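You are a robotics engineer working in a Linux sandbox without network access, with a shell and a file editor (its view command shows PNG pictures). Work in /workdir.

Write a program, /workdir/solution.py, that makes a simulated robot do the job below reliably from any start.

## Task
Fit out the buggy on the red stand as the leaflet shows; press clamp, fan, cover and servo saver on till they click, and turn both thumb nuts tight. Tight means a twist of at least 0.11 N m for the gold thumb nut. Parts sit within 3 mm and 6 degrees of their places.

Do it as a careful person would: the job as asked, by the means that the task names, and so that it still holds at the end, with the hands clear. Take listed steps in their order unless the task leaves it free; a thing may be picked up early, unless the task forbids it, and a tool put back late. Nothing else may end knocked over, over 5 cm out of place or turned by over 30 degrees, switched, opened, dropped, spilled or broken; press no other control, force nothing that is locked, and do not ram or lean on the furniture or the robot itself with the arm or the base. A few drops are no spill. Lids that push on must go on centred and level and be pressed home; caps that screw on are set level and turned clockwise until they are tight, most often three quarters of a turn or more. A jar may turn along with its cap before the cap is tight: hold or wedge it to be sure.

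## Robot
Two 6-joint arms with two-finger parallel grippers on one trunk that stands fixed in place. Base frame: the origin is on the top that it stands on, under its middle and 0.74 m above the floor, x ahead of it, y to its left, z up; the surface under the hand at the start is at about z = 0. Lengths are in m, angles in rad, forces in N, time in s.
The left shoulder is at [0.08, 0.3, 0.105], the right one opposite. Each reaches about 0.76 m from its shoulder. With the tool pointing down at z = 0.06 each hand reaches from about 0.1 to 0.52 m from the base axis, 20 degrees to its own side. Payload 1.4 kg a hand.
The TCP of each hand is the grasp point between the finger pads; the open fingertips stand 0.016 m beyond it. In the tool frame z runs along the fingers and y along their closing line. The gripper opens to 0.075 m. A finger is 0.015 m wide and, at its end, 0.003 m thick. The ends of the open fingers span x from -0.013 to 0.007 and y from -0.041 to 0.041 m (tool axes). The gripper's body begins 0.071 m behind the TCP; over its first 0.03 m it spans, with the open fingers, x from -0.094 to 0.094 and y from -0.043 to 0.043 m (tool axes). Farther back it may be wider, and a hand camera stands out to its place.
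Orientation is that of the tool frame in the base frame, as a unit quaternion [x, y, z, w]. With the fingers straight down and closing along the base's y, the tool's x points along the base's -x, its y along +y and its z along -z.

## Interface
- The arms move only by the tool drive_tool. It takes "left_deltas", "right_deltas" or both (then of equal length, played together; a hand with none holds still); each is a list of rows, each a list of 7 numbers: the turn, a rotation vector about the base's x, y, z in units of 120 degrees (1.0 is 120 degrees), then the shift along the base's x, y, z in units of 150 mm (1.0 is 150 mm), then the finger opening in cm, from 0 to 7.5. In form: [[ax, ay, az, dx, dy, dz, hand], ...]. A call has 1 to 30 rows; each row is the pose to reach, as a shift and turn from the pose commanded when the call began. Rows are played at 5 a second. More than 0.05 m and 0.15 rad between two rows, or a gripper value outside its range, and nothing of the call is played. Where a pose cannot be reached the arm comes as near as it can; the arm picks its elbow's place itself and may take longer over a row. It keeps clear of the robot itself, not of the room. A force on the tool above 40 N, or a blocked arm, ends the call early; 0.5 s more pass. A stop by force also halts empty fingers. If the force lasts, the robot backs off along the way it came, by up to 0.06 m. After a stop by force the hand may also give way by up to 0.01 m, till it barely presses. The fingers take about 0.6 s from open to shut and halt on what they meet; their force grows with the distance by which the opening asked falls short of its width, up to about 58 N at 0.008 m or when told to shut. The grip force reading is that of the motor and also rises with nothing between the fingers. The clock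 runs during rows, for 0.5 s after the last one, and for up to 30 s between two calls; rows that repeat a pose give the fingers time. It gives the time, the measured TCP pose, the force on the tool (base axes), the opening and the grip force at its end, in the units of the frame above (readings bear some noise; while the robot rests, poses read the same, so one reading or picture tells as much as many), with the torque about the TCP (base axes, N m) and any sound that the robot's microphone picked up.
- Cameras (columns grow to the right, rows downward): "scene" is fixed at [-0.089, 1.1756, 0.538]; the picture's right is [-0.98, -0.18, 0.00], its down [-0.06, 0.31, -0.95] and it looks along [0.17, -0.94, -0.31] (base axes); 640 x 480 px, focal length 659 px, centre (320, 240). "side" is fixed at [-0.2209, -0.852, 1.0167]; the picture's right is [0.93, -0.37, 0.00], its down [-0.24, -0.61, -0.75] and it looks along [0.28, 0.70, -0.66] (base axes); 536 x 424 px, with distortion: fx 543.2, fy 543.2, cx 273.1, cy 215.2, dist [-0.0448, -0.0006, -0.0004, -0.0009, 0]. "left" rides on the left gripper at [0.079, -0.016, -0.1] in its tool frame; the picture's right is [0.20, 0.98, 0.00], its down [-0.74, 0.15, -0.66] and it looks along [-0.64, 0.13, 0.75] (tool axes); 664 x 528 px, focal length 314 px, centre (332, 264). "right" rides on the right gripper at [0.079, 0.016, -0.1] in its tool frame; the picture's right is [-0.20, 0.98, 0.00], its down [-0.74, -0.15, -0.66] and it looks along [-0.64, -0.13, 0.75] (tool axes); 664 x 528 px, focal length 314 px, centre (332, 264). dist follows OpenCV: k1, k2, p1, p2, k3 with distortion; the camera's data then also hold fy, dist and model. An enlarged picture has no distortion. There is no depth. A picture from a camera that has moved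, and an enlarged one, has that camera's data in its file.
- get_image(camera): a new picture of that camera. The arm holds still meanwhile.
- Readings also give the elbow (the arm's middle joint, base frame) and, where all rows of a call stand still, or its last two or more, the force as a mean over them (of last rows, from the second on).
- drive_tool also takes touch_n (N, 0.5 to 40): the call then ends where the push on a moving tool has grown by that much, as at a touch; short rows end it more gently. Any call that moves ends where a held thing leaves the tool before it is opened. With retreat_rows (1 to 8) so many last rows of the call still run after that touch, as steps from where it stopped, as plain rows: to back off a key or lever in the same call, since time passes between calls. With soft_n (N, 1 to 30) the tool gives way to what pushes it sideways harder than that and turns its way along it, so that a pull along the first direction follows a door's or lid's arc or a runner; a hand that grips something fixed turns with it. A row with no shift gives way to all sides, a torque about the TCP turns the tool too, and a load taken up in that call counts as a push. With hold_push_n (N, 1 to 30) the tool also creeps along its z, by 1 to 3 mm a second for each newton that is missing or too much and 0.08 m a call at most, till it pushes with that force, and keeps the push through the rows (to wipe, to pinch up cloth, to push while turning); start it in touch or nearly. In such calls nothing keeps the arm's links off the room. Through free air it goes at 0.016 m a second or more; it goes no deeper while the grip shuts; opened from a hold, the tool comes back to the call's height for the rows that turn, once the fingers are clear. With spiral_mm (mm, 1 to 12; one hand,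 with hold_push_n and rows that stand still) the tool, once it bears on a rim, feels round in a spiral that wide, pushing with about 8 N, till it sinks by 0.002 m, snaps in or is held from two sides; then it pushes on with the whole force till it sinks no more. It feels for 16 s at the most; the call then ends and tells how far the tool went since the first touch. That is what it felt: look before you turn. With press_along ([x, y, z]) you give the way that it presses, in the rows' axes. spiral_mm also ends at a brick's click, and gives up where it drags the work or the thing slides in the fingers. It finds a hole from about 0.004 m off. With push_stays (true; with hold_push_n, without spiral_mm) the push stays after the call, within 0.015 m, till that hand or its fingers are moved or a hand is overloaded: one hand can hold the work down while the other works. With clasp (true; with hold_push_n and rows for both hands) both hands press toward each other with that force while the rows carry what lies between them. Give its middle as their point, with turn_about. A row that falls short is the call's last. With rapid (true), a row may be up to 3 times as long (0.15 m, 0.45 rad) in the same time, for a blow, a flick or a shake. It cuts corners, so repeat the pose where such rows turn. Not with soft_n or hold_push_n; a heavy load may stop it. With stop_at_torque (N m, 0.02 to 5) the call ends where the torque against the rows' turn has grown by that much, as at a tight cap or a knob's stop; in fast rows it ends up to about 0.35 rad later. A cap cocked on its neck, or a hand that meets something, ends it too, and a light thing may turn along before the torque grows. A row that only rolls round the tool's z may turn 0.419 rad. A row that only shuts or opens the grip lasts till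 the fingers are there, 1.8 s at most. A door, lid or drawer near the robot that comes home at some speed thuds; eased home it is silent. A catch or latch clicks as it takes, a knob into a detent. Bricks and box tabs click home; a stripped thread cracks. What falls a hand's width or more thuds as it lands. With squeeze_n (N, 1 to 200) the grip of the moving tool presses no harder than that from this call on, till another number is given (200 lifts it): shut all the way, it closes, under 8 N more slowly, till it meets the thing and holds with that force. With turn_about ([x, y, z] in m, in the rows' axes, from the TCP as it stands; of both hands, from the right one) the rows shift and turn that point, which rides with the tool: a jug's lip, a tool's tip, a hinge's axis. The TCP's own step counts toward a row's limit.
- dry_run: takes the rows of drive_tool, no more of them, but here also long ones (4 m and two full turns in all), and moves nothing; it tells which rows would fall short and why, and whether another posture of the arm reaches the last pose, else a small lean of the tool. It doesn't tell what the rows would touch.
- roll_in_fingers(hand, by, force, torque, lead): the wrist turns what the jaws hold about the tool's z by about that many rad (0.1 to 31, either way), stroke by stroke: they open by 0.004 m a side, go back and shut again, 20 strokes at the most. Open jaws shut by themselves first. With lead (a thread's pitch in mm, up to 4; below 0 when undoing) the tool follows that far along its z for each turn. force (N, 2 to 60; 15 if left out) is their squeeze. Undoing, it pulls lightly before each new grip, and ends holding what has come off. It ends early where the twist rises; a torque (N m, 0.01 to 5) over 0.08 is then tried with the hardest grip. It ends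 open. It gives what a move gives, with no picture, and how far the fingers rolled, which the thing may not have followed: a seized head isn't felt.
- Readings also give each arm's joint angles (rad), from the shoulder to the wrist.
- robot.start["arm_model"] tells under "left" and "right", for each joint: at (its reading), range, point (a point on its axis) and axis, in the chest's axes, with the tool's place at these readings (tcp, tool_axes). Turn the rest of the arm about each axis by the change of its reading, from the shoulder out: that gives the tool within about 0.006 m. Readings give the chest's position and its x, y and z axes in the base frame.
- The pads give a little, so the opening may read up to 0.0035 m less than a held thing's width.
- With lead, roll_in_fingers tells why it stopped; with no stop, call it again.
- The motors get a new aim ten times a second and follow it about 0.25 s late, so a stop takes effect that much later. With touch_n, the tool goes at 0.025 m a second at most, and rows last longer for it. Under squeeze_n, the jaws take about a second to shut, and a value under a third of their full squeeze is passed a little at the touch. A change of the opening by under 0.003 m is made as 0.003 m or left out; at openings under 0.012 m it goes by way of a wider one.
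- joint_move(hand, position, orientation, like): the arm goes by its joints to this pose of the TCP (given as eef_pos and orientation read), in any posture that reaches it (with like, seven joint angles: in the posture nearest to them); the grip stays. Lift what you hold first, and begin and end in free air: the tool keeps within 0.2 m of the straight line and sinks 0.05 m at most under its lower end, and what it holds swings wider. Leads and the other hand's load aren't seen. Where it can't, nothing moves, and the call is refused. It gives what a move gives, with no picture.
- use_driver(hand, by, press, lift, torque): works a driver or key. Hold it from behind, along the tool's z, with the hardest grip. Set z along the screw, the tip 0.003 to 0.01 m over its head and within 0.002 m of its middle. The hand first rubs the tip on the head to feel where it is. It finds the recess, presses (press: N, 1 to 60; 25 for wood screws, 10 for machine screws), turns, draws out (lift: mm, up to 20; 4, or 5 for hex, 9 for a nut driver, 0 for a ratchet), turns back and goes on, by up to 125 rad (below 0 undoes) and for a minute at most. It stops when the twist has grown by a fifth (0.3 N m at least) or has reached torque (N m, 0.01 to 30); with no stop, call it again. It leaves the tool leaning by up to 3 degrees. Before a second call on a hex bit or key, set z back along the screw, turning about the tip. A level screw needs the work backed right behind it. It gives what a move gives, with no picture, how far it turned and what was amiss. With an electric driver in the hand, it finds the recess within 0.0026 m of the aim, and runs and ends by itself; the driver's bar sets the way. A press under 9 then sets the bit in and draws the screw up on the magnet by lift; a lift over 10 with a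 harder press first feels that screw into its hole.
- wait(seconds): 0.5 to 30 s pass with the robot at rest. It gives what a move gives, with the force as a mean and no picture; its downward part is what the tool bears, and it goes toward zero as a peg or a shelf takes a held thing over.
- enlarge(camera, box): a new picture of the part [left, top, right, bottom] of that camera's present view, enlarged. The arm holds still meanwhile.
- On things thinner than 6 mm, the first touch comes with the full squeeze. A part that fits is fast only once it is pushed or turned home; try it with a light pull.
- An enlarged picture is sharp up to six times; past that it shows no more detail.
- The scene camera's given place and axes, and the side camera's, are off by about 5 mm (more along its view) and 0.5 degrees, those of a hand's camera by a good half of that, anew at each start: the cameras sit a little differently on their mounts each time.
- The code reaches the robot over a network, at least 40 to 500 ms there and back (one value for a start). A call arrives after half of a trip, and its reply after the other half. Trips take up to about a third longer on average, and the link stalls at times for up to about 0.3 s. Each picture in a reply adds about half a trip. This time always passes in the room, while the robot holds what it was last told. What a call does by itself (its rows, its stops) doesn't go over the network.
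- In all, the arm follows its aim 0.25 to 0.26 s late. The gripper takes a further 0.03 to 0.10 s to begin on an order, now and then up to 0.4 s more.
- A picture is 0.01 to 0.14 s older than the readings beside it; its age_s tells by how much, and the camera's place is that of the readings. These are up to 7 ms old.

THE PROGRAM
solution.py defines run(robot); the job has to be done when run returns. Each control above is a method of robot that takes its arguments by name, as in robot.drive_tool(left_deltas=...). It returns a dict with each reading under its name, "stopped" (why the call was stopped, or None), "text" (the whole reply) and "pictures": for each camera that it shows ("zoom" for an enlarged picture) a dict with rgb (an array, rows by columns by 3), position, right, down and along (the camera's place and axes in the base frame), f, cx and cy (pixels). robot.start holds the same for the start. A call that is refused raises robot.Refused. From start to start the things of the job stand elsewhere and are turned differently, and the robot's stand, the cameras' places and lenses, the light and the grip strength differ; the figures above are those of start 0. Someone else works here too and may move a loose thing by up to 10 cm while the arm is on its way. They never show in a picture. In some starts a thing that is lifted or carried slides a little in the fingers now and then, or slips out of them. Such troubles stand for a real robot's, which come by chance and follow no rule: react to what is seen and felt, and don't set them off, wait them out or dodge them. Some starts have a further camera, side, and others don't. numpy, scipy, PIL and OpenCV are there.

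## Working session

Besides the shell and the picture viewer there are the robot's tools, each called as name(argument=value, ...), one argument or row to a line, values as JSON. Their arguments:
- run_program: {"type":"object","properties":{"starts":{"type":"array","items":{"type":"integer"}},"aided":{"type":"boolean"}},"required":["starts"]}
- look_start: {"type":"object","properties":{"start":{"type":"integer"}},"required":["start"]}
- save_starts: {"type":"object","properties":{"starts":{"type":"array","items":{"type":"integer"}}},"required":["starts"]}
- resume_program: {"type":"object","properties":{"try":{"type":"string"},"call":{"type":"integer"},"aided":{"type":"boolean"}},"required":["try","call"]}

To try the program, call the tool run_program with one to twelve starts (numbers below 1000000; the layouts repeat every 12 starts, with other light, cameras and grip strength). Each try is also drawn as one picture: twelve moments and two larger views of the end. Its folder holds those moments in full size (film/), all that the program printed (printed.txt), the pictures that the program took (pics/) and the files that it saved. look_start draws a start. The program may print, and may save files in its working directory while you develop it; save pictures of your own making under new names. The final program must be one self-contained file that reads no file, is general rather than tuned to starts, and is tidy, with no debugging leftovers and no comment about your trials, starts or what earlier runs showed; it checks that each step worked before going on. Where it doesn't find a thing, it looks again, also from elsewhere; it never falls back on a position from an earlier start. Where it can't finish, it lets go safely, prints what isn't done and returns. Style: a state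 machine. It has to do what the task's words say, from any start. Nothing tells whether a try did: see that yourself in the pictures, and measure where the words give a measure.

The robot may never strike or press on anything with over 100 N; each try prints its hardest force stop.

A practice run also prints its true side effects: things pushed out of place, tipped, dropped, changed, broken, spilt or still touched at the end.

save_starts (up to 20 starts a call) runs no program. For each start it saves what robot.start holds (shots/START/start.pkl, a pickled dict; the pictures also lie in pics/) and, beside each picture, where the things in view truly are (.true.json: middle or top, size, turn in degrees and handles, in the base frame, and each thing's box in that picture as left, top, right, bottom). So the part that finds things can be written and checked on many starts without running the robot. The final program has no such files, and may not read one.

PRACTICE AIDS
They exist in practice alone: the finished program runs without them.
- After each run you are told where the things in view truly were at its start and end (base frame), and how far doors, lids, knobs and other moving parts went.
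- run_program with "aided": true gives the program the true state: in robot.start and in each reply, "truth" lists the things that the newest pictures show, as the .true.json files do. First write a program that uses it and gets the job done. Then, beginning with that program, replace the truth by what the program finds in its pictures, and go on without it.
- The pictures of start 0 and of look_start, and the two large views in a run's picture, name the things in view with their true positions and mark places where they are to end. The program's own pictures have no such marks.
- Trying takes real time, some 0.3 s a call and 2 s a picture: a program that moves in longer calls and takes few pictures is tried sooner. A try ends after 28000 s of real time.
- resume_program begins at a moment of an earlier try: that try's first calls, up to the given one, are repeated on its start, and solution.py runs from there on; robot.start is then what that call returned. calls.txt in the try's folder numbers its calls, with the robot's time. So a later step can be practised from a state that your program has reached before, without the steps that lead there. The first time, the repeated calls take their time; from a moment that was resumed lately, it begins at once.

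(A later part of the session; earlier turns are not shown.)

View /workdir/pics/layouts.png

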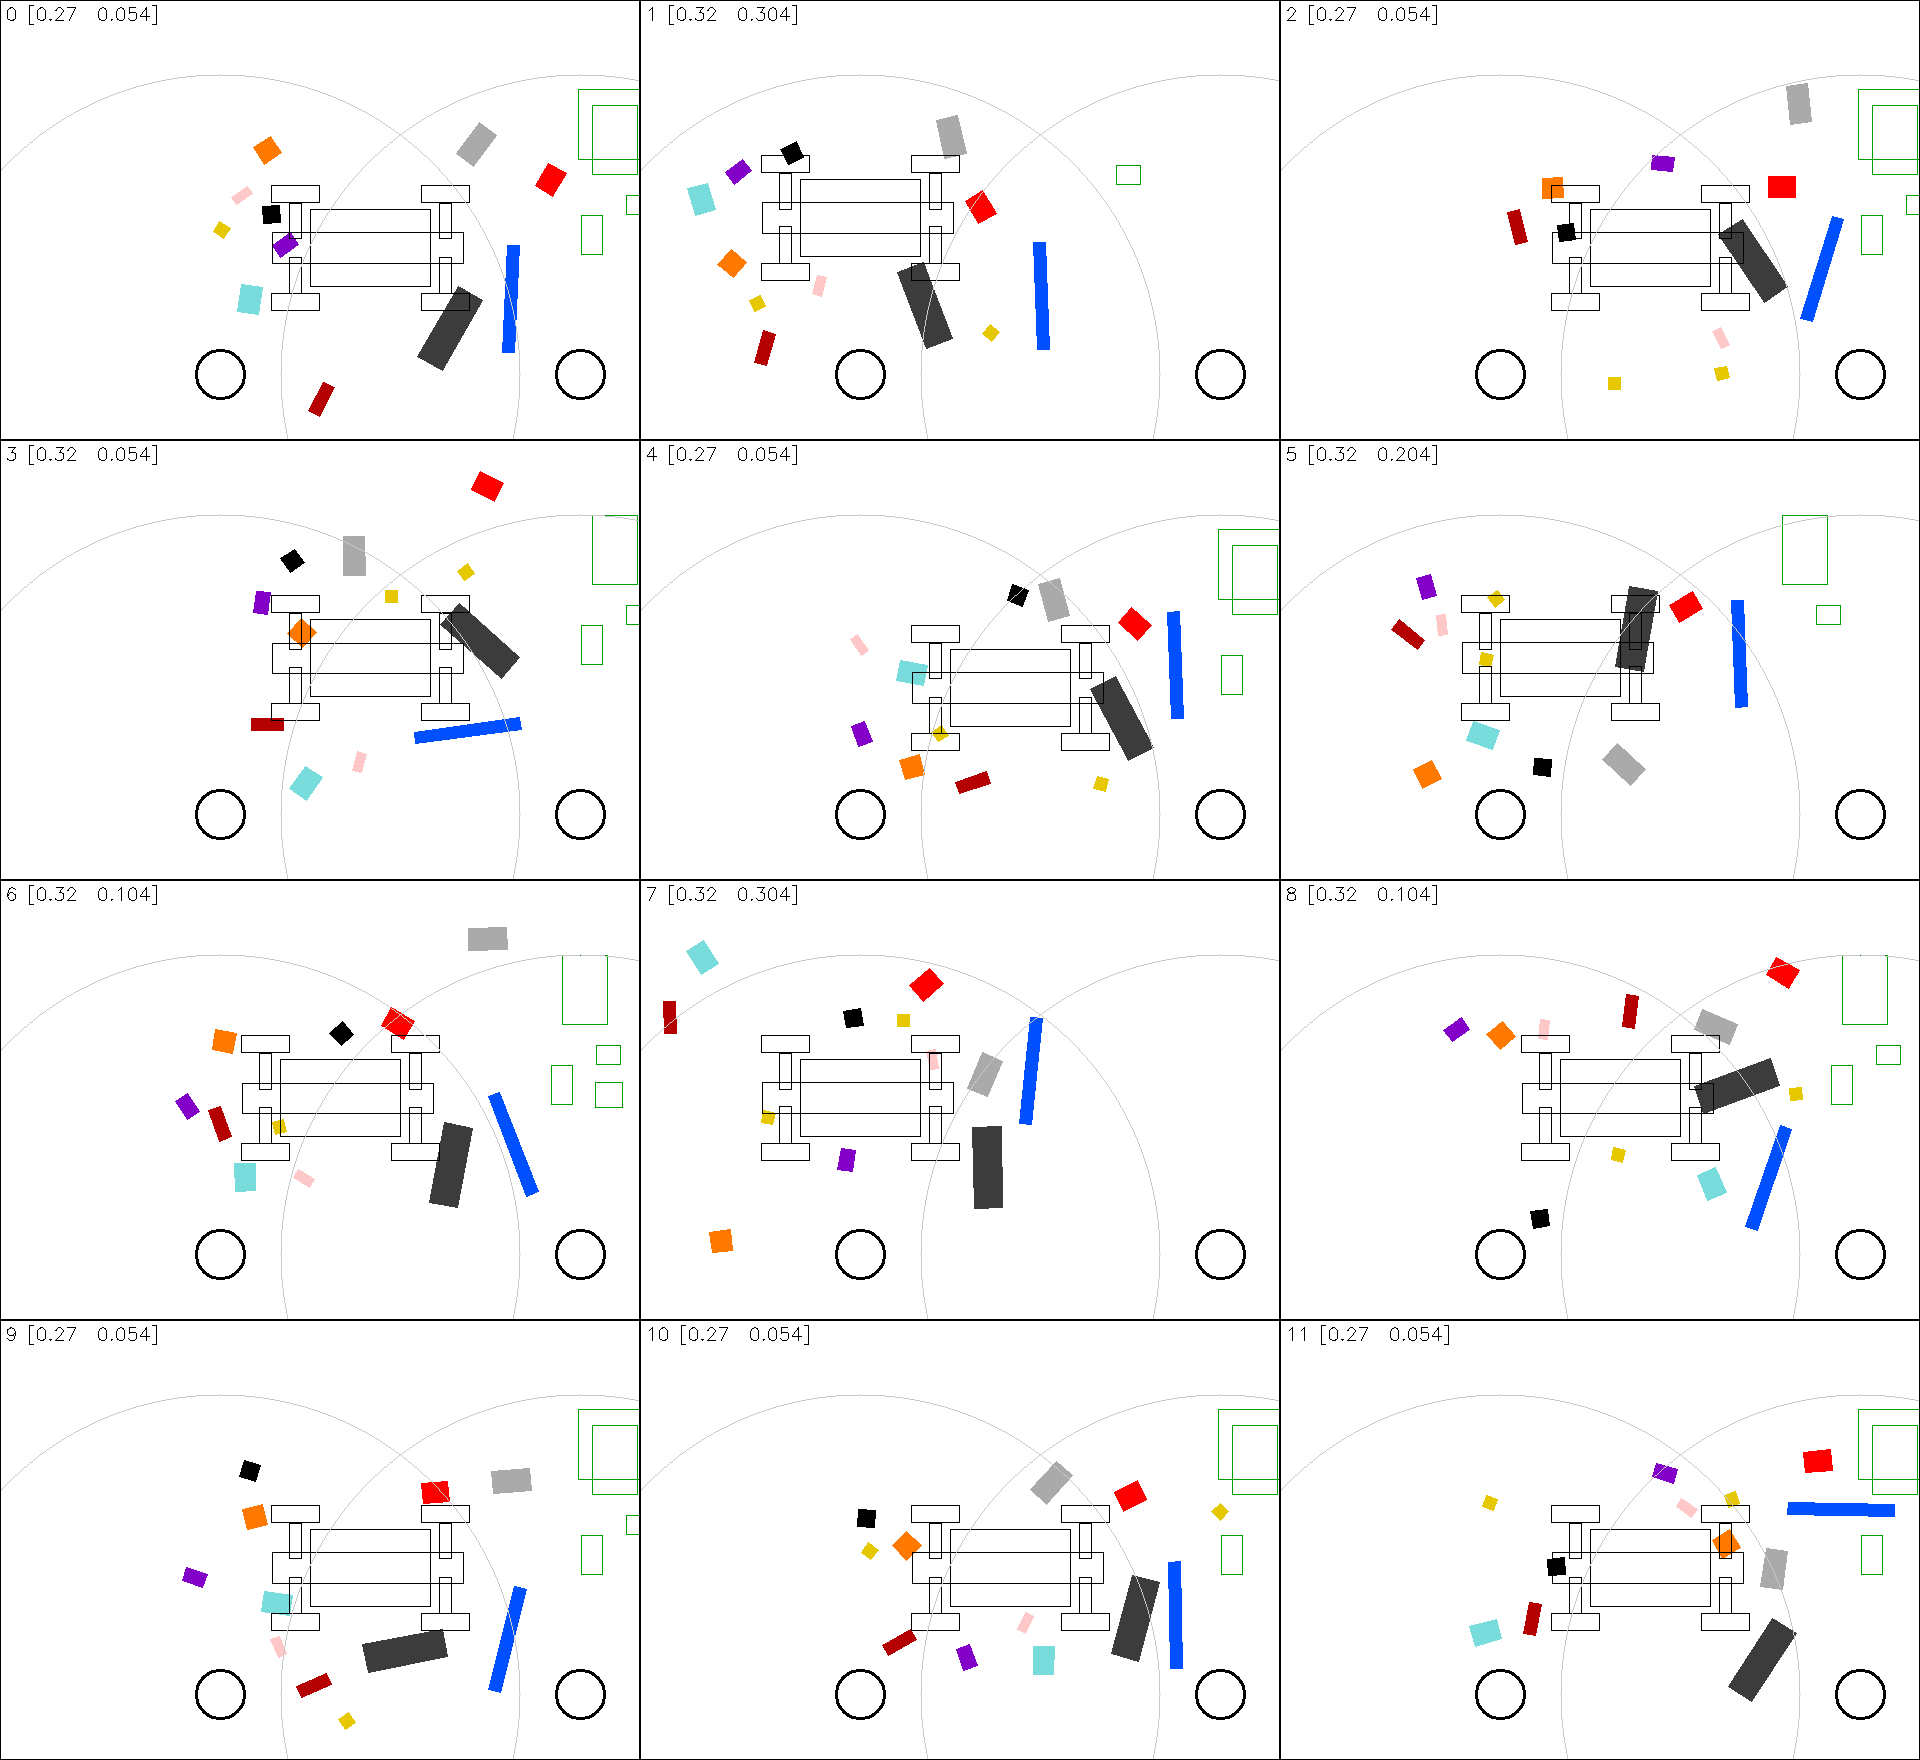

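```bash
cd /workdir
python3 -c "
import pickle,numpy as np
from scipy.spatial.transform import Rotation as Ro
np.set_printoptions(precision=5,suppress=True)
for side in ['left','right']:
  out=[]
  for i in range(12):
    s=pickle.load(open(f'shots/{i}/start.pkl','rb'))
    m=s['arm_model'][side]
    P=np.array(m['point']);A=np.array(m['axis']);q=np.array(m['at']);tcp=np.array(m['tcp']);R=np.array(m['tool_axes']).T
    q0=np.array([0,0,0,0,0,np.pi/2,0])
    for j in [6,5,4,3,1,0]:
        r=Ro.from_rotvec(A[j]/np.linalg.norm(A[j])*(q0[j]-q[j])).as_matrix()
        for k in range(j+1,7):
            P[k]=P[j]+r@(P[k]-P[j]);A[k]=r@A[k]
        tcp=P[j]+r@(tcp-P[j]);R=r@R
    out.append(np.vstack([P,A,tcp,R.T]))
    if i<4:
        pic=s['pictures'][side];Rt=Ro.from_quat(s[side+'_orientation']).as_matrix()
        print(Rt.T@(pic['position']-s[side+'_eef_pos']),(Rt.T@np.array([pic['right'],pic['down'],pic['along']]).T).T.ravel(),pic['f'],pic['rgb'].shape, s['chest position'])
  out=np.array(out);print(out.mean(0),out.std(0).max())
for i in range(12):
    s=pickle.load(open(f'shots/{i}/start.pkl','rb'))
    print(i,[(k,p['f'],p['rgb'].shape[:2],p.get('dist')) for k,p in s['pictures'].items()], s['left_eef_pos'], s['right_eef_pos'])
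"
```

```text
[ 0.07904 -0.01665 -0.10063] [ 0.20352  0.97906 -0.00122 -0.73849  0.15268 -0.65683 -0.6429   0.1347
  0.75409] 313.8 (528, 664, 3) [0.0001, 0.0001, 0.1049]
[ 0.07867 -0.01658 -0.10073] [ 0.20221  0.97932  0.00012 -0.73827  0.15244 -0.65707 -0.64347  0.13277
  0.75388] 313.8 (528, 664, 3) [0.0001, 0.0, 0.1052]
[ 0.07861 -0.01651 -0.10057] [ 0.20328  0.97914 -0.00017 -0.73787  0.15316 -0.6574  -0.64364  0.13366
  0.75355] 313.8 (528, 664, 3) [-0.0002, 0.0001, 0.1051]
[ 0.07848 -0.01631 -0.10072] [ 0.20302  0.97917 -0.00007 -0.73914  0.15323 -0.65591 -0.64226  0.13328
  0.75493] 313.8 (528, 664, 3) [-0.0001, -0.0, 0.1051]
[[ 0.06     0.3     -0.0409 ]
 [ 0.08     0.29998 -0.     ]
 [ 0.08     0.29998 -0.     ]
 [ 0.08     0.29996  0.26404]
 [ 0.02002  0.29997  0.50902]
 [-0.01949  0.30001  0.58301]
 [ 0.02001  0.30001  0.61831]
 [ 0.       0.      -1.     ]
 [ 0.00002  1.00004  0.     ]
 [ 0.       0.       0.     ]
 [ 0.00002  1.00004  0.     ]
 [ 0.00002  1.00004 -0.     ]
 [-1.       0.00002  0.00002]
 [-0.       0.      -1.     ]
 [ 0.06403  0.30001  0.74932]
 [ 1.00001 -0.00002 -0.00002]
 [ 0.00001  0.99999  0.00001]
 [ 0.      -0.       1.     ]] 9.515259289586855e-05
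[ 0.0786   0.0165  -0.09963] [-0.2018   0.97944 -0.00114 -0.73888 -0.15307 -0.65626 -0.64296 -0.13164
  0.7545 ] 313.8 (528, 664, 3) [0.0001, 0.0001, 0.1049]
[ 0.07864  0.01635 -0.09969] [-0.20298  0.97924 -0.00009 -0.73978 -0.15334 -0.65519 -0.64151 -0.13286
  0.75543] 313.8 (528, 664, 3) [0.0001, 0.0, 0.1052]
[ 0.0794   0.0163  -0.09907] [-0.20401  0.97895 -0.00179 -0.7369  -0.1549  -0.65805 -0.6445  -0.133
  0.75297] 313.8 (528, 664, 3) [-0.0002, 0.0001, 0.1051]
[ 0.07862  0.01686 -0.0998 ] [-0.20434  0.97894  0.00053 -0.73888 -0.15387 -0.656   -0.64208 -0.13442
  0.75476] 313.8 (528, 664, 3) [-0.0001, -0.0, 0.1051]
[[ 0.06    -0.3     -0.0409 ]
 [ 0.08    -0.29997  0.     ]
 [ 0.08    -0.29997  0.     ]
 [ 0.07999 -0.29997  0.26403]
 [ 0.01998 -0.29997  0.50904]
 [-0.01951 -0.30001  0.58304]
 [ 0.01998 -0.3      0.61833]
 [ 0.       0.       1.     ]
 [-0.       1.00003  0.     ]
 [ 0.       0.       0.     ]
 [-0.       1.00003 -0.     ]
 [-0.       1.00003 -0.     ]
 [ 0.99999  0.      -0.00002]
 [ 0.00002 -0.00001  1.00001]
 [ 0.06399 -0.30002  0.74934]
 [ 1.      -0.00001 -0.00003]
 [ 0.00001  1.       0.00002]
 [ 0.00002 -0.00001  1.00001]] 0.00012035771892004744
0 [('scene', 659.4, (480, 640), None), ('right', 313.8, (528, 664), None), ('left', 313.8, (528, 664), None), ('side', 543.2, (424, 536), array([-0.0448, -0.0006, -0.0004, -0.0009,  0.    ]))] [0.3984, 0.2944, 0.1198] [0.3946, -0.2951, 0.1251]
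1 [('scene', 506.7, (480, 640), None), ('right', 313.8, (528, 664), None), ('left', 313.8, (528, 664), None), ('side', 543.2, (424, 536), array([-0.0448, -0.0006, -0.0004, -0.0009,  0.    ]))] [0.1867, 0.6248, 0.116] [0.3983, -0.2949, 0.121]
2 [('scene', 659.4, (480, 640), None), ('right', 313.8, (528, 664), None), ('left', 313.8, (528, 664), None), ('side', 543.2, (424, 536), array([-0.0448, -0.0006, -0.0004, -0.0009,  0.    ]))] [0.3987, 0.2947, 0.1162] [0.3991, -0.2947, 0.1211]
3 [('scene', 659.4, (480, 640), None), ('right', 313.8, (528, 664), None), ('left', 313.8, (528, 664), None), ('side', 543.2, (424, 536), array([-0.0448, -0.0006, -0.0004, -0.0009,  0.    ]))] [0.396, 0.2945, 0.1242] [0.3959, -0.2959, 0.1227]
4 [('scene', 629.3, (480, 640), None), ('right', 313.8, (528, 664), None), ('left', 313.8, (528, 664), None), ('side', 543.2, (424, 536), array([-0.0448, -0.0006, -0.0004, -0.0009,  0.    ]))] [0.395, 0.2946, 0.116] [0.3984, -0.2951, 0.1213]
5 [('scene', 659.4, (480, 640), None), ('right', 313.8, (528, 664), None), ('left', 313.8, (528, 664), None), ('side', 423.1, (424, 536), array([-0.0448, -0.0006, -0.0004, -0.0009,  0.    ]))] [0.3975, 0.2941, 0.1166] [0.3978, -0.2949, 0.1217]
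6 [('scene', 573.4, (480, 640), None), ('right', 313.8, (528, 664), None), ('left', 313.8, (528, 664), None), ('side', 458.1, (424, 536), array([-0.0448, -0.0006, -0.0004, -0.0009,  0.    ]))] [0.3995, 0.2941, 0.1166] [0.3982, -0.295, 0.1208]
7 [('scene', 547.4, (480, 640), None), ('right', 313.8, (528, 664), None), ('left', 313.8, (528, 664), None), ('side', 543.2, (424, 536), array([-0.0448, -0.0006, -0.0004, -0.0009,  0.    ]))] [0.3974, 0.294, 0.1154] [0.3988, -0.2949, 0.1208]
8 [('scene', 560.0, (480, 640), None), ('right', 313.8, (528, 664), None), ('left', 313.8, (528, 664), None), ('side', 543.2, (424, 536), array([-0.0448, -0.0006, -0.0004, -0.0009,  0.    ]))] [0.397, 0.2951, 0.1155] [0.3978, -0.2946, 0.1209]
9 [('scene', 558.5, (480, 640), None), ('right', 313.8, (528, 664), None), ('left', 313.8, (528, 664), None), ('side', 543.2, (424, 536), array([-0.0448, -0.0006, -0.0004, -0.0009,  0.    ]))] [0.3991, 0.2943, 0.1168] [0.3979, -0.295, 0.1224]
10 [('scene', 581.0, (480, 640), None), ('right', 313.8, (528, 664), None), ('left', 313.8, (528, 664), None), ('side', 429.2, (424, 536), array([-0.0448, -0.0006, -0.0004, -0.0009,  0.    ]))] [0.3983, 0.2946, 0.1178] [0.3963, -0.2951, 0.1232]
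11 [('scene', 659.4, (480, 640), None), ('right', 313.8, (528, 664), None), ('left', 313.8, (528, 664), None), ('side', 519.6, (424, 536), array([-0.0448, -0.0006, -0.0004, -0.0009,  0.    ]))] [0.3976, 0.2946, 0.1263] [0.3971, -0.2953, 0.1256]
```

```bash
cd /workdir; cat > dev/lib0.py <<'EOF'
import numpy as np, pickle, time
from scipy.spatial.transform import Rotation as Ro
np.set_printoptions(precision=4,suppress=True,linewidth=170)
BASE={'left':np.array([0.06,0.3,0.105]),'right':np.array([0.06,-0.3,0.105])}
LO=np.array([-2.58,-1.536,0.035,-1.536,-1.536,-2.059]);HI=np.array([2.58,2.059,3.054,1.536,1.536,2.059])
def rot(ax,a):
    a=np.asarray(a,float);c,s=np.cos(a),np.sin(a);R=np.zeros(a.shape+(3,3));i,j=(ax+1)%3,(ax+2)%3
    R[...,ax,ax]=1;R[...,i,i]=c;R[...,j,j]=c;R[...,j,i]=s;R[...,i,j]=-s;return R
def T(R=np.eye(3),p=(0,0,0)):
    R=np.asarray(R);p=np.asarray(p,float);sh=np.broadcast_shapes(R.shape[:-2],p.shape[:-1])
    M=np.zeros(sh+(4,4));M[...,:3,:3]=R;M[...,:3,3]=p;M[...,3,3]=1;return M
def inv(M):
    R=np.swapaxes(M[...,:3,:3],-1,-2);return T(R,-np.einsum('...ij,...j->...i',R,M[...,:3,3]))
OFF=[(0,0,0),(0.02,0,0),(0,0,0.264),(-0.06,0,0.245),(0,0,0.074),(0,0,0)];AX=[2,1,1,1,0,2];TCP=np.array([0.044,0,0.1663])
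def frames(h,q):
    q=np.asarray(q,float);M=T(p=BASE[h]);out=[]
    for i in range(6):
        M=M@T(rot(AX[i],q[...,i]),OFF[i]);out.append(M)
    out.append(M@T(p=TCP));return out
def fk(h,q): return frames(h,q)[-1]
def jac(h,q):
    F=frames(h,q);p=F[-1][:3,3]
    return np.array([np.r_[np.cross(F[i][:3,AX[i]],p-F[i][:3,3]),F[i][:3,AX[i]]] for i in range(6)]).T
def ik(h,M,margin=0.03):
    R=M[...,:3,:3];W=M[...,:3,3]-R@TCP-BASE[h]
    yaw=np.arctan2(W[...,1],W[...,0]);L=rot(2,-yaw)@R
    wy=-np.arcsin(np.clip(L[...,1,2],-1,1));pitch=np.arctan2(L[...,0,2],L[...,2,2])%(2*np.pi)
    roll=np.arctan2(L[...,1,0],L[...,1,1])
    r=np.hypot(W[...,0],W[...,1])-0.02-0.074*np.sin(pitch);z=W[...,2]-0.074*np.cos(pitch)
    l2=np.hypot(.245,.06);c=(r*r+z*z-.264**2-l2**2)/(2*.264*l2);b=np.arccos(np.clip(c,-1,1))
    sh=np.arctan2(r,z)-np.arctan2(l2*np.sin(b),.264+l2*np.cos(b));el=b+np.arctan2(.06,.245)
    q=np.stack([yaw,sh,el,pitch-sh-el,wy,roll],-1)
    return q,(np.abs(c)<0.98)&np.all((q>LO+margin)&(q<HI-margin),-1)
def readq(r,h):
    a=r[h+'_joint angles'];s=-1 if h=='left' else 1
    return np.array([s*a[0],a[1],a[3],a[4],s*(a[5]-np.pi/2),s*a[6]])
def readT(r,h): return T(Ro.from_quat(r[h+'_orientation']).as_matrix(),r[h+'_eef_pos'])
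def rv(R): return Ro.from_matrix(R).as_rotvec()
def camT(p): 
    u,_,v=np.linalg.svd(np.array([p['right'],p['down'],p['along']]).T);return T(u@v,p['position'])
def mount(h):
    s=1 if h=='left' else -1
    R=np.array([[0.203*s,0.9792,0],[-0.7385,0.1531*s,-0.6566],[-0.643,0.1333*s,0.7542]]).T
    u,_,v=np.linalg.svd(R);return T(u@v,(0.0787,-0.0165*s,-0.1001))
DOWN=np.diag([-1.,1,-1])
class Dev:
    def __init__(s,robot):
        s.robot=robot;s.r=robot.start;s.log=[];s.n=0
        s.cmd={h:readT(s.r,h) for h in BASE};s.grip={h:7.5 for h in BASE}
    def call(s,name,**k):
        t=time.time();r=getattr(s.robot,name)(**k);s.n+=1
        if 'left_eef_pos' in r: s.r=r
        s.log.append(dict(n=s.n,name=name,args=k,r={a:b for a,b in r.items() if a!='pictures'},pics={c:{a:b for a,b in p.items() if a!='rgb'} for c,p in r['pictures'].items()},cmd={h:s.cmd[h].copy() for h in BASE},last={a:b for a,b in s.r.items() if a not in('pictures','truth')},dt=time.time()-t))
        if r['stopped']: print('STOP',s.n,name,r['stopped'])
        return r
    def save(s): pickle.dump(s.log,open('log.pkl','wb'))
    def q(s,h): return readq(s.r,h)
    def rows(s,h,Ms,grip=None,**k):
        if grip is not None: s.grip[h]=grip
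        for i in range(0,len(Ms),30):
            c=s.cmd[h];rows=[[*(rv(M[:3,:3]@c[:3,:3].T)/np.radians(120)),*((M[:3,3]-c[:3,3])/0.15),s.grip[h]] for M in Ms[i:i+30]]
            s.cmd[h]=Ms[i:i+30][-1].copy()
            r=s.call('drive_tool',**{h+'_deltas':[[float(x) for x in w] for w in rows]},**k)
            if r['stopped']: s.cmd[h]=readT(r,h);break
        return r
    def line(s,h,M,step=0.04,hold=0,**k):
        c=s.cmd[h];w=rv(M[:3,:3]@c[:3,:3].T);d=M[:3,3]-c[:3,3]
        n=max(1,int(np.ceil(max(np.linalg.norm(w)/0.13,np.linalg.norm(d)/step))))
        return s.rows(h,[T(Ro.from_rotvec(w*t).as_matrix()@c[:3,:3],c[:3,3]+d*t) for t in np.arange(1,n+1)/n]+[M]*hold,**k)
    def goq(s,h,q,hold=2,**k):
        q0,_=ik(h,s.cmd[h]);n=1
        while True:
            Ms=fk(h,q0+(q-q0)*(np.arange(n+1)/n)[:,None])
            if np.linalg.norm(np.diff(Ms[:,:3,3],axis=0),axis=1).max()<0.045 and np.linalg.norm(rv(Ms[1:,:3,:3]@np.swapaxes(Ms[:-1,:3,:3],1,2)),axis=1).max()<0.14: break
            n+=1
        return s.rows(h,list(Ms[1:])+[Ms[-1]]*hold,**k)
    def jmove(s,h,M):
        s.cmd[h]=M.copy();return s.call('joint_move',hand=h,position=[float(x) for x in M[:3,3]],orientation=[float(x) for x in Ro.from_matrix(M[:3,:3]).as_quat()])
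    def pic(s,c): return s.call('get_image',camera=c)['pictures'][c]
    def zoom(s,c,box): return s.call('enlarge',camera=c,box=[float(x) for x in box])['pictures']['zoom']
def project(p,X):
    c=(np.asarray(X)-p['position'])@np.array([p['right'],p['down'],p['along']]).T
    return c[...,:2]/c[...,2:]*p['f']+[p['cx'],p['cy']]
def look(h,target,dist,az,el,px=(332,115),spin=None):
    """camera at dist from target, seen from azimuth az / elevation el; returns the best joint vector or None"""
    d=np.array([np.cos(el)*np.cos(az),np.cos(el)*np.sin(az),np.sin(el)]);C=np.asarray(target)+dist*d
    ray=np.array([px[0]-332,px[1]-264,313.8]);ray/=np.linalg.norm(ray)
    R0=Ro.align_vectors([-d],[ray])[0].as_matrix()
    a=np.linspace(0,2*np.pi,72,endpoint=False)
    M=T(Ro.from_rotvec(a[:,None]*d).as_matrix()@R0,C)@inv(mount(h))
    q,ok=ik(h,M,0.06);ok&=M[:,2,3]>0.145
    ok&=frames(h,q)[5][:,2,3]>0.18
    if not ok.any(): return None
    cost=np.where(ok,q[:,4]**2+0.3*q[:,5]**2,1e9);return q[np.argmin(cost)]
EOF
cat > solution.py <<'EOF'
import sys; sys.path.insert(0,'/workdir/dev')
from lib0 import *
def run(robot):
    d=Dev(robot)
    try:
        c=np.array([0.32,0.054,0.045])
        for h in ['left','right']:
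            M=T(rot(1,-0.5)@DOWN,[0.36,0.3 if h=='left' else -0.3,0.22])
            r=d.jmove(h,M);print(r['text'])
        for h in ['left','right']:
            s=1 if h=='left' else -1
            home=ik(h,d.cmd[h])[0]
            for dist,az,el in [(0.3,120,60),(0.3,90,50),(0.3,90,75),(0.3,150,70),(0.3,180,55),(0.3,160,40),(0.3,180,85),(0.3,45,70),(0.22,120,80),(0.22,150,60),(0.22,90,60),(0.4,120,70),(0.4,100,50),(0.4,135,40),(0.3,-120,75)]:
                q=look(h,c,dist,np.radians(az*s),np.radians(el))
                print(h,dist,az,el,q)
                if q is None: continue
                t=time.time()
                d.goq(h,q)
                print('   err',d.q(h)-q,(readT(d.r,h)-d.cmd[h])[:3,3],d.r[h+'_force'],(fk(h,d.q(h))-readT(d.r,h))[:3,3],d.r['clock'],time.time()-t)
                p=d.pic(h)
                d.zoom(h,[166,0,498,264])
            d.goq(h,home)
    finally: d.save()
EOF
```

```text
(no output)
```

run_program(
  starts=[3],
  aided=true,
)

```text
start 3: the program ran to its end; ended at 94 s after 76 calls; force stops 0; side effects: none; picture: runs/004_start3/film.png
truly, at the start (base frame, m): silver buggy motor middle [0.49, 0.076, 0.018], turned -179.0 degrees; orange speed controller middle [0.362, 0.163, 0.012], turned -133.0 degrees; purple receiver middle [0.412, 0.23, 0.008], turned -97.0 degrees; red banded servo middle [0.209, 0.221, 0.021], turned -179.0 degrees; long stick pack middle [0.348, -0.134, 0.012], turned 48.0 degrees; blue battery strap middle [0.199, -0.113, 0.007], turned 98.0 degrees; red finned motor clamp middle [0.606, -0.146, 0.013], turned 64.0 degrees; black cooling fan middle [0.482, 0.179, 0.006], turned -144.0 degrees; clear receiver cover middle [0.111, 0.157, 0.01], turned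 55.0 degrees; white servo saver middle [0.146, 0.067, 0.006], turned 165.0 degrees; gold thumb nut middle [0.423, 0.015, 0.006], turned 0.0 degrees; gold thumb nut middle [0.463, -0.11, 0.006], turned -52.0 degrees; boxed shocks middle [0.342, -0.32, 0.011], turned -90.0 degrees; club address label middle [0.5, -0.358, 0.075], turned -90.0 degrees; front right buggy wheel middle [0.407, 0.175, 0.062], turned to -0.0 degrees (shut 0.0, open 360.0); boxed bearings middle [0.392, -0.398, 0.012], turned -90.0 degrees
truly, at the end (base frame, m): silver buggy motor middle [0.49, 0.076, 0.018], turned -179.0 degrees; orange speed controller middle [0.362, 0.163, 0.012], turned -133.0 degrees; purple receiver middle [0.412, 0.23, 0.008], turned -97.0 degrees; red banded servo middle [0.209, 0.221, 0.021], turned -179.0 degrees; long stick pack middle [0.348, -0.134, 0.012], turned 48.0 degrees; blue battery strap middle [0.199, -0.113, 0.007], turned 98.0 degrees; red finned motor clamp middle [0.606, -0.146, 0.013], turned 64.0 degrees; black cooling fan middle [0.482, 0.179, 0.006], turned -144.0 degrees; clear receiver cover middle [0.111, 0.157, 0.01], turned 55.0 degrees; white servo saver middle [0.146, 0.067, 0.006], turned 165.0 degrees; gold thumb nut middle [0.423, 0.015, 0.006], turned 0.0 degrees; gold thumb nut middle [0.463, -0.11, 0.006], turned -52.0 degrees; front right buggy wheel middle [0.407, 0.175, 0.062], turned to -0.0 degrees (shut 0.0, open 360.0); boxed shocks middle [0.342, -0.32, 0.011], turned -90.0 degrees; club address label middle [0.5, -0.358, 0.075], turned -90.0 degrees; boxed motor middle [0.245, -0.32, 0.02], turned -90.0 degrees
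truly, parts that move: front right buggy wheel turns from 0 (shut) to 360 (open) degrees: -0 at the start, -0 to -0 on the way, -0 at the end; front left buggy wheel turns from 0 (shut) to 360 (open) degrees: -0 at the start, -0 to -0 on the way, -0 at the end; rear left buggy wheel turns from 0 (shut) to 360 (open) degrees: -0 at the start, -0 to -0 on the way, -0 at the end; rear right buggy wheel turns from 0 (shut) to 360 (open) degrees: -0 at the start, -0 to -0 on the way, -0 at the end
17  0.0009 -0.0059] [2.0, -0.4, -0.7] [-0.0001 -0.     -0.0001] 45.3 0.7449026107788086
right 0.3 90 75 [ 0.4403  0.3855  1.1905  1.4734 -0.5086  1.2887]
   err [ 0.0027 -0.0065 -0.0035 -0.0004  0.0058 -0.0077] [-0.0006 -0.0003  0.0025] [0.1, 1.0, 0.9] [-0.0001  0.0002 -0.0001] 50.5 1.1089208126068115
right 0.3 150 70 [ 0.6854  0.3281  1.0952  1.4559 -0.2053  1.0563]
   err [-0.0044  0.0119  0.0118 -0.0019 -0.0095  0.0067] [ 0.0005  0.0004 -0.0064] [-0.3, -1.3, -1.2] [ 0.     -0.0001 -0.0002] 52.9 0.4839346408843994
right 0.3 180 55 [1.0471 0.2921 1.1053 1.4513 0.2498 1.2246]
   err [-0.0021  0.0099  0.0097 -0.0083 -0.0076 -0.0066] [ 0.0003  0.0016 -0.0062] [0.7, 0.4, -1.5] [ 0.0001 -0.0001  0.0002] 54.9 0.3910257816314697
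right 0.3 160 40 [1.2153 0.047  1.5224 1.1283 0.4218 0.6743]
   err [-0.0043  0.012  -0.0074  0.0077 -0.0066  0.0097] [ 0.0004  0.0007 -0.0028] [1.0, 1.8, 0.8] [-0.      0.0001  0.0004] 57.5 0.4966907501220703
right 0.3 180 85 [ 0.7077  0.248   1.2079  1.4677 -0.1707  1.96  ]
   err [ 0.0063 -0.007   0.0051 -0.0017  0.0099 -0.007 ] [-0.0015 -0.0006  0.0008] [0.7, 0.6, 0.0] [-0.0004  0.0002 -0.0003] 61.8 0.8699514865875244
right 0.3 45 70 None
right 0.22 120 80 [ 1.2552  0.6082  1.0134  1.4643  0.2843 -1.3354]
   err [-0.0052 -0.0152  0.0166 -0.0033 -0.0121  0.0034] [-0.0003 -0.0035  0.0009] [-0.6, -3.3, -1.3] [-0.0004  0.0002 -0.0001] 68.8 1.463029384613037
right 0.22 150 60 [0.9468 0.6513 0.8057 1.4493 0.0892 0.2567]
   err [ 0.0042 -0.0103  0.0133  0.0047  0.009  -0.0087] [-0.0022 -0.003   0.0013] [-1.2, -1.5, -0.9] [ 0.     -0.0002 -0.0004] 73.0 0.8563857078552246
right 0.22 90 60 [ 0.9444  0.6322  0.8361  1.4688 -0.1459 -0.8158]
   err [ 0.0036  0.0088 -0.0051  0.0012  0.0081  0.0058] [ 0.0003  0.0009 -0.0026] [-0.9, -0.6, -0.1] [-0.0001  0.      0.0003] 76.1 0.5810284614562988
right 0.4 120 70 [ 0.4161 -0.0926  1.419   1.4537 -0.4668  1.6446]
   err [ 0.0009  0.0106 -0.009  -0.0047  0.008  -0.0146] [ 0.0027  0.0009 -0.0008] [1.2, 0.3, 1.1] [ 0.0005 -0.0002 -0.0002] 81.9 1.157515525817871
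right 0.4 100 50 [ 0.8916 -0.1289  1.3376  1.4469 -0.0841 -1.2311]
   err [-0.0036  0.0069  0.0094 -0.0019 -0.0097  0.0111] [-0.0007  0.0006 -0.0052] [0.8, -0.4, 0.2] [0.0005 0.0003 0.0002] 88.1 1.3260986804962158
right 0.4 135 40 [ 0.9911 -0.3224  1.5923  1.2617  0.0487  0.2145]
   err [-0.0031  0.0104 -0.0123  0.0163 -0.0085 -0.0065] [-0.0004 -0.0003  0.0003] [1.8, 0.6, 1.4] [-0.0004 -0.0002 -0.0005] 91.6 0.6781270503997803
right 0.3 -120 75 None
```

```bash
cd /workdir; grep -A0 -E "^(left|right) 0|err" runs/004_start3/printed.txt | head -30; cat > dev/mont.py <<'EOF'
import cv2,numpy as np,sys,os
def mont(files,out,cols=3,w=640):
    ims=[]
    for f in files:
        im=cv2.imread(f) if isinstance(f,str) else f
        h=int(w*0.795);s=min(w/im.shape[1],h/im.shape[0]);im=cv2.resize(im,None,fx=s,fy=s,interpolation=cv2.INTER_AREA if s<1 else cv2.INTER_CUBIC)
        c=np.zeros((h,w,3),np.uint8);c[:im.shape[0],:im.shape[1]]=im[:h,:w]
        if isinstance(f,str): cv2.putText(c,os.path.basename(f)[:-4],(3,14),0,0.5,(0,255,255),1)
        ims.append(c)
    while len(ims)%cols: ims.append(np.zeros_like(ims[0]))
    cv2.imwrite(out,np.vstack([np.hstack(ims[i:i+cols]) for i in range(0,len(ims),cols)]))
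if __name__=='__main__':
    mont(sys.argv[3:],'/workdir/pics/a.png',int(sys.argv[1]),int(sys.argv[2]))
EOF
python3 dev/mont.py 4 480 $(ls runs/004_start3/pics/*_left.png | tail -n +2)
```

```text
left 0.3 120 60 [-0.8655  0.0805  1.3302  1.4585 -0.0324  0.6722]
   err [-0.0005 -0.0055  0.0048 -0.0085  0.0102 -0.0072] [-0.0007 -0.0015  0.0003] [-1.3, 1.2, -1.4] [-0.0005 -0.0003 -0.    ] 5.7 0.7600042819976807
left 0.3 90 50 [-0.5211  0.0067  1.4476  1.4438  0.354   1.2894]
   err [-0.0029  0.0173 -0.0166  0.0122 -0.0122 -0.0104] [ 0.0016  0.0004 -0.0013] [1.5, -0.5, 1.6] [-0.0001  0.      0.0002] 7.9 0.417893648147583
left 0.3 90 75 [-0.1085  0.0899  1.5787  1.4634  0.5327 -1.2965]
   err [-0.0015 -0.0099 -0.0057 -0.0064 -0.0109  0.0105] [0.0006 0.0006 0.0026] [-1.0, -0.5, 0.8] [ 0.      0.0003 -0.0001] 13.7 1.2203905582427979
left 0.3 150 70 [-0.3901  0.0826  1.4016  1.453   0.2802 -0.8151]
   err [ 0.0061 -0.0036  0.0104  0.004   0.0096 -0.0089] [-0.0023  0.0006 -0.0008] [-1.5, 0.7, -1.5] [ 0.0003  0.0003 -0.0001] 16.5 0.5568442344665527
left 0.3 180 55 [-0.8862  0.0481  1.3742  1.4454 -0.2226 -0.8734]
   err [ 0.0052 -0.0061  0.0218 -0.0174  0.0154  0.0114] [-0.0005 -0.0006 -0.0035] [-0.5, 0.7, -2.5] [-0.0001  0.0002 -0.0001] 18.9 0.4586825370788574
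left 0.3 160 40 [-0.9029 -0.4519  1.958   1.043  -0.218  -0.6278]
   err [ 0.0019  0.0049 -0.005   0.002   0.0188 -0.0062] [-0.0016 -0.0022 -0.0001] [1.0, -1.6, 0.3] [-0.     -0.0004  0.0004] 21.0 0.39085912704467773
left 0.3 180 85 [-0.4183 -0.0075  1.4982  1.4728  0.2196 -1.7388]
   err [-0.0027 -0.0065  0.0098 -0.0098 -0.0118  0.0088] [ 0.      0.0014 -0.0015] [-0.8, 0.3, -1.4] [-0.0001 -0.0004 -0.    ] 25.0 0.7797157764434814
left 0.3 45 70 None
left 0.22 120 80 [-0.3816  0.4658  1.2434  1.4634  0.3254 -0.6984]
   err [-0.0044 -0.0118  0.0136  0.0116 -0.0116 -0.0116] [-0.0052  0.002   0.0005] [-1.7, 0.2, 0.1] [-0.0003  0.      0.0002] 28.0 0.6124453544616699
left 0.22 150 60 [-0.7485  0.2411  1.4079  1.241  -0.0294 -0.1093]
   err [ 0.0045  0.0139 -0.0029  0.007   0.0102 -0.0057] [-0.0004 -0.0003 -0.0037] [1.3, -0.1, 0.5] [-0.0001  0.0002 -0.0003] 31.0 0.6277782917022705
left 0.22 90 60 [-0.6662  0.416   1.1758  1.457   0.2661  0.7719]
   err [-0.0038 -0.006   0.0002 -0.001  -0.0113 -0.0089] [-0.      0.0005  0.0016] [-2.2, 1.1, -1.3] [-0.0002 -0.0001  0.0003] 33.8 0.5564370155334473
left 0.4 120 70 None
left 0.4 100 50 None
left 0.4 135 40 [-0.7463 -0.5633  1.6897  1.416   0.0288  0.2128]
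   err [-0.0057 -0.0057  0.0033 -0.027   0.01    0.0052] [ 0.0022 -0.0049  0.003 ] [1.8, 0.2, 0.2] [-0.0002 -0.0003 -0.0003] 36.4 0.5348029136657715
left 0.3 -120 75 None
right 0.3 120 60 [ 0.6024  0.3985  1.0335  1.4631 -0.3737  0.3702]
   err [ 0.0016 -0.0185  0.0205 -0.0111  0.0129 -0.0032] [-0.0005 -0.0023  0.0004] [-1.7, 0.1, -1.6] [-0.0004 -0.0002  0.0001] 41.7 0.5769429206848145
right 0.3 90 50 [ 0.7527  0.3487  1.0367  1.4726 -0.3232 -0.897 ]
   err [-0.0037  0.0123  0.0073 -0.0066 -0.0046  0.005 ] [ 0.0017  0.0009 -0.0059] [2.0, -0.4, -0.7] [-0.0001 -0.     -0.0001] 45.3 0.7449026107788086
```

View /workdir/pics/a.png

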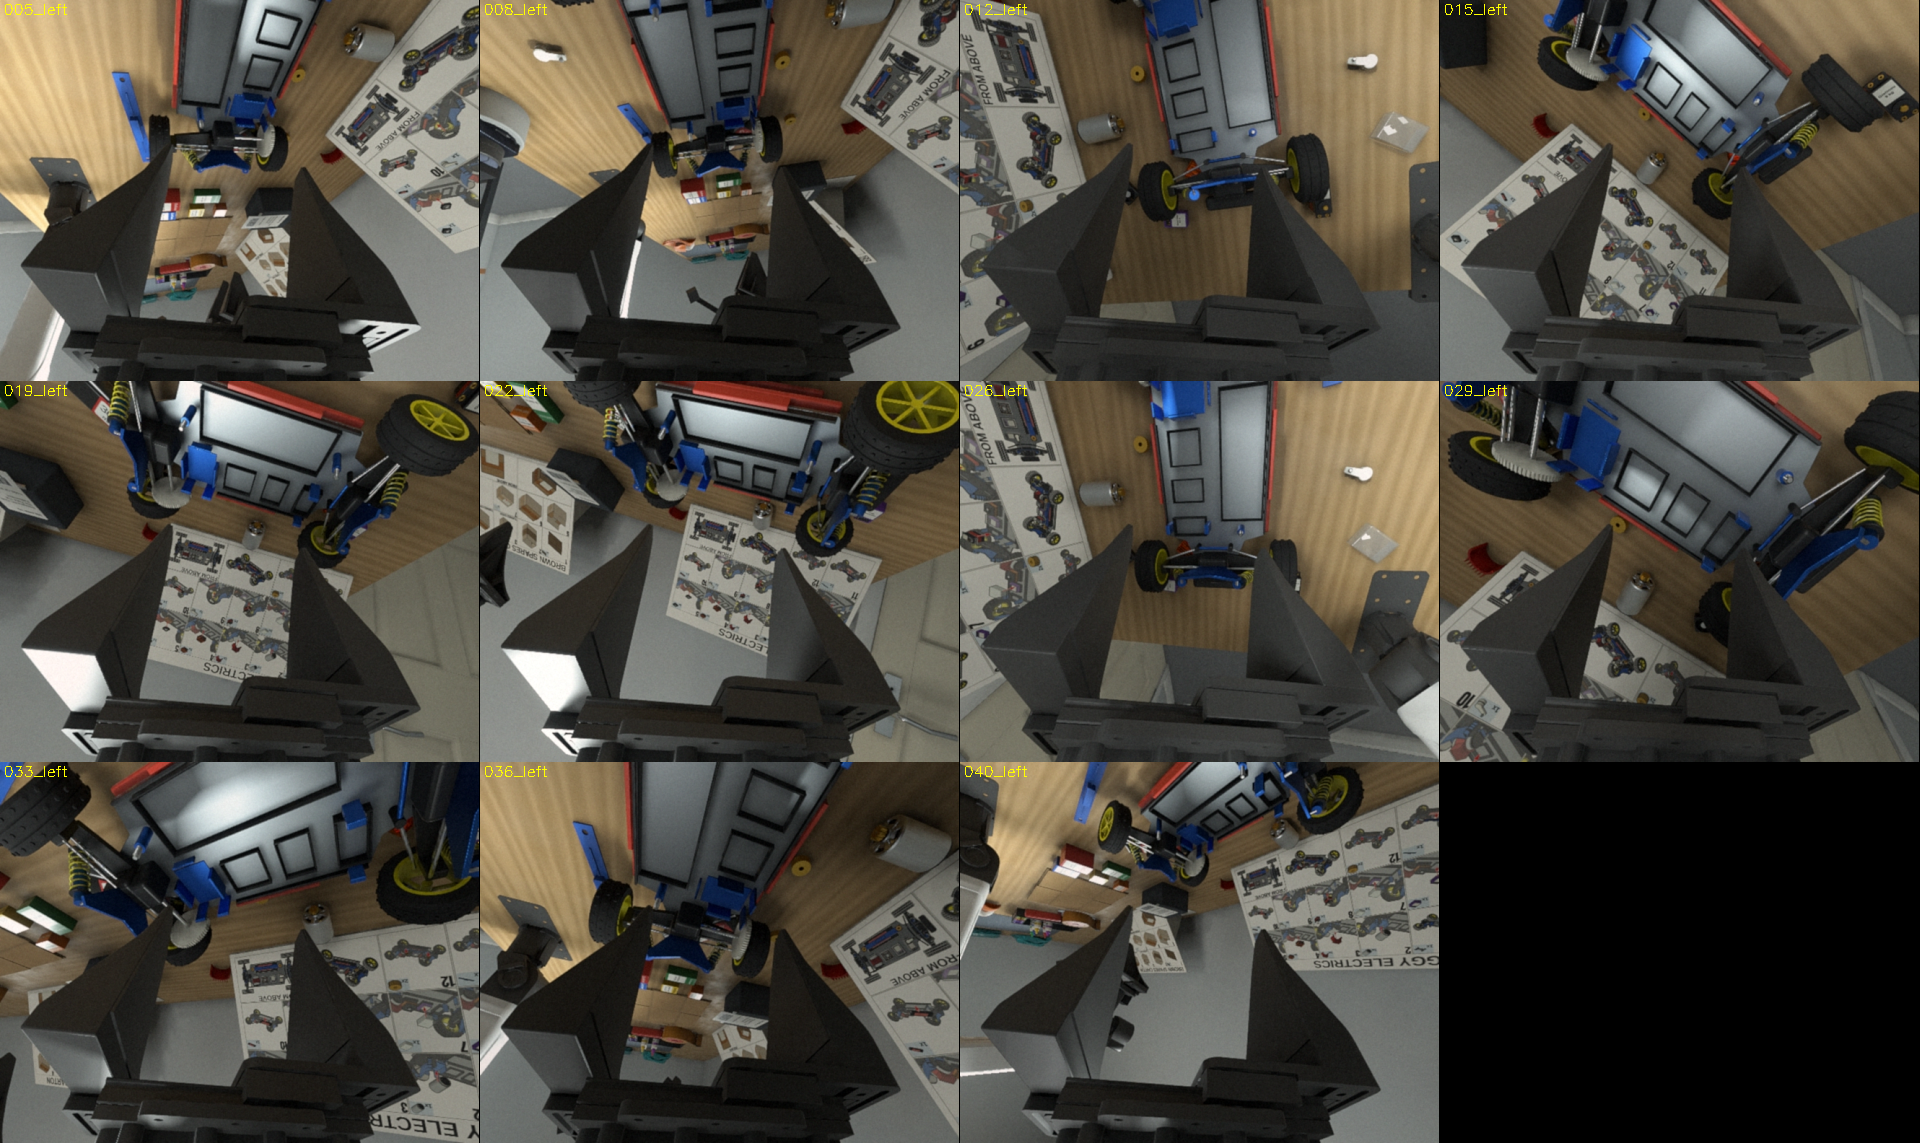

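```bash
cd /workdir; cat > dev/tools.py <<'EOF'
import json,cv2,numpy as np,pickle,glob,os,sys
sys.path.insert(0,'/workdir/dev')
from lib0 import *
from mont import mont
def load(f):
    p=json.load(open(f[:-4]+'.json'));p={k:(np.array(v) if isinstance(v,list) else v) for k,v in p.items()}
    p['rgb']=cv2.imread(f)[...,::-1].copy();p['file']=f;return p
def setpose(p,M):
    p=dict(p);p['right'],p['down'],p['along']=M[:3,:3].T;p['position']=M[:3,3];return p
def ortho(p,origin,u,v,ur,vr,s=4.0,grid=10,gain=1.0):
    """plane view: columns along u (mm range ur), rows along -v; grid in mm"""
    U,V=np.meshgrid(np.arange(ur[0],ur[1],1/s)+.5/s,np.arange(vr[1],vr[0],-1/s)-.5/s)
    X=np.asarray(origin)+(U[...,None]*np.asarray(u)+V[...,None]*np.asarray(v))/1000
    uv=(project(p,X)-0.5).astype(np.float32)
    im=cv2.remap(p['rgb'][...,::-1].copy(),uv[...,0],uv[...,1],cv2.INTER_CUBIC)
    im=(255*np.clip(im/255.*gain,0,1)**0.75).astype(np.uint8)
    if grid:
        o=im.copy()
        for a in range(int(np.ceil(ur[0]/grid))*grid,int(ur[1]),grid):
            x=int((a-ur[0])*s);cv2.line(o,(x,0),(x,im.shape[0]),(0,255,0) if a%(5*grid) else (0,255,255),1)
        for a in range(int(np.ceil(vr[0]/grid))*grid,int(vr[1]),grid):
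            y=int((vr[1]-a)*s);cv2.line(o,(0,y),(im.shape[1],y),(0,255,0) if a%(5*grid) else (0,255,255),1)
        im=cv2.addWeighted(im,.75,o,.25,0)
        st=grid if grid*s>=34 else 2*grid
        for a in range(int(np.ceil(ur[0]/st))*st,int(ur[1]),st): cv2.putText(im,str(a),(int((a-ur[0])*s)-10,12),0,0.38,(0,255,255),1)
        for a in range(int(np.ceil(vr[0]/st))*st,int(vr[1]),st): cv2.putText(im,str(a),(2,int((vr[1]-a)*s)+4),0,0.38,(0,255,255),1)
    return im
EOF
python3 -c "
from dev.tools import *
p=load('runs/002_start3/pics/005_zoom.png')
im=ortho(p,[0.32,0.054,0.047],[0,1,0],[-1,0,0],(-180,180),(-120,120),5,gain=1.3)
cv2.imwrite('pics/a.png',im)
l=pickle.load(open('runs/004_start3/log.pkl','rb'))
seen={}
for e in l:
    for t in e['r'].get('truth',[]):
        if 'buggy' in t['name'] or 'stand' in t['name'] or 'leaf' in t['name']: seen[t['name']]=t
for t in seen.values(): print(t)
print({t['name'] for e in l for t in e['r'].get('truth',[])})
print([ (e['name'],len(e['r'].get('truth',[]))) for e in l[:12]])
"
```

```text
{'name': 'silver buggy motor', 'centre': [0.49, 0.076, 0.018], 'size': [0.064, 0.036, 0.036], 'yaw': -179.0, 'tilt': 0, 'foot_top_z': [0.0, 0.036]}
{'name': 'front right buggy wheel', 'centre': [0.407, 0.175, 0.062], 'moves': 'turns', 'axis': [1.0, 0.0, 0.0], 'pivot': [0.407, 0.175, 0.062], 'now': -0.0, 'shut_open': [0.0, 360.0]}
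{'name': 'buggy chassis', 'centre': [0.32, 0.054, 0.076], 'size': [0.318, 0.146, 0.072], 'yaw': -90.0, 'tilt': 0, 'foot_top_z': [0.04, 0.112]}
{'name': 'front left buggy wheel', 'centre': [0.233, 0.175, 0.062], 'moves': 'turns', 'axis': [1.0, 0.0, 0.0], 'pivot': [0.233, 0.175, 0.062], 'now': -0.0, 'shut_open': [0.0, 360.0]}
{'name': 'rear left buggy wheel', 'centre': [0.233, -0.085, 0.062], 'moves': 'turns', 'axis': [1.0, 0.0, 0.0], 'pivot': [0.233, -0.085, 0.062], 'now': -0.0, 'shut_open': [0.0, 360.0]}
{'name': 'rear right buggy wheel', 'centre': [0.407, -0.085, 0.062], 'moves': 'turns', 'axis': [1.0, 0.0, 0.0], 'pivot': [0.407, -0.085, 0.062], 'now': -0.0, 'shut_open': [0.0, 360.0]}
{'long stick pack', 'front right buggy wheel', 'buggy chassis', 'black cooling fan', 'club address label', 'boxed motor', 'purple receiver', 'rear left buggy wheel', 'front left buggy wheel', 'red finned motor clamp', 'boxed bearings', 'gold thumb nut', 'white servo saver', 'blue battery strap', 'red banded servo', 'orange speed controller', 'clear receiver cover', 'boxed pinions', 'rear right buggy wheel', 'boxed shocks', 'silver buggy motor'}
[('joint_move', 16), ('joint_move', 16), ('drive_tool', 16), ('get_image', 16), ('enlarge', 16), ('drive_tool', 16), ('get_image', 16), ('enlarge', 16), ('drive_tool', 16), ('get_image', 16), ('enlarge', 16), ('drive_tool', 16)]
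```

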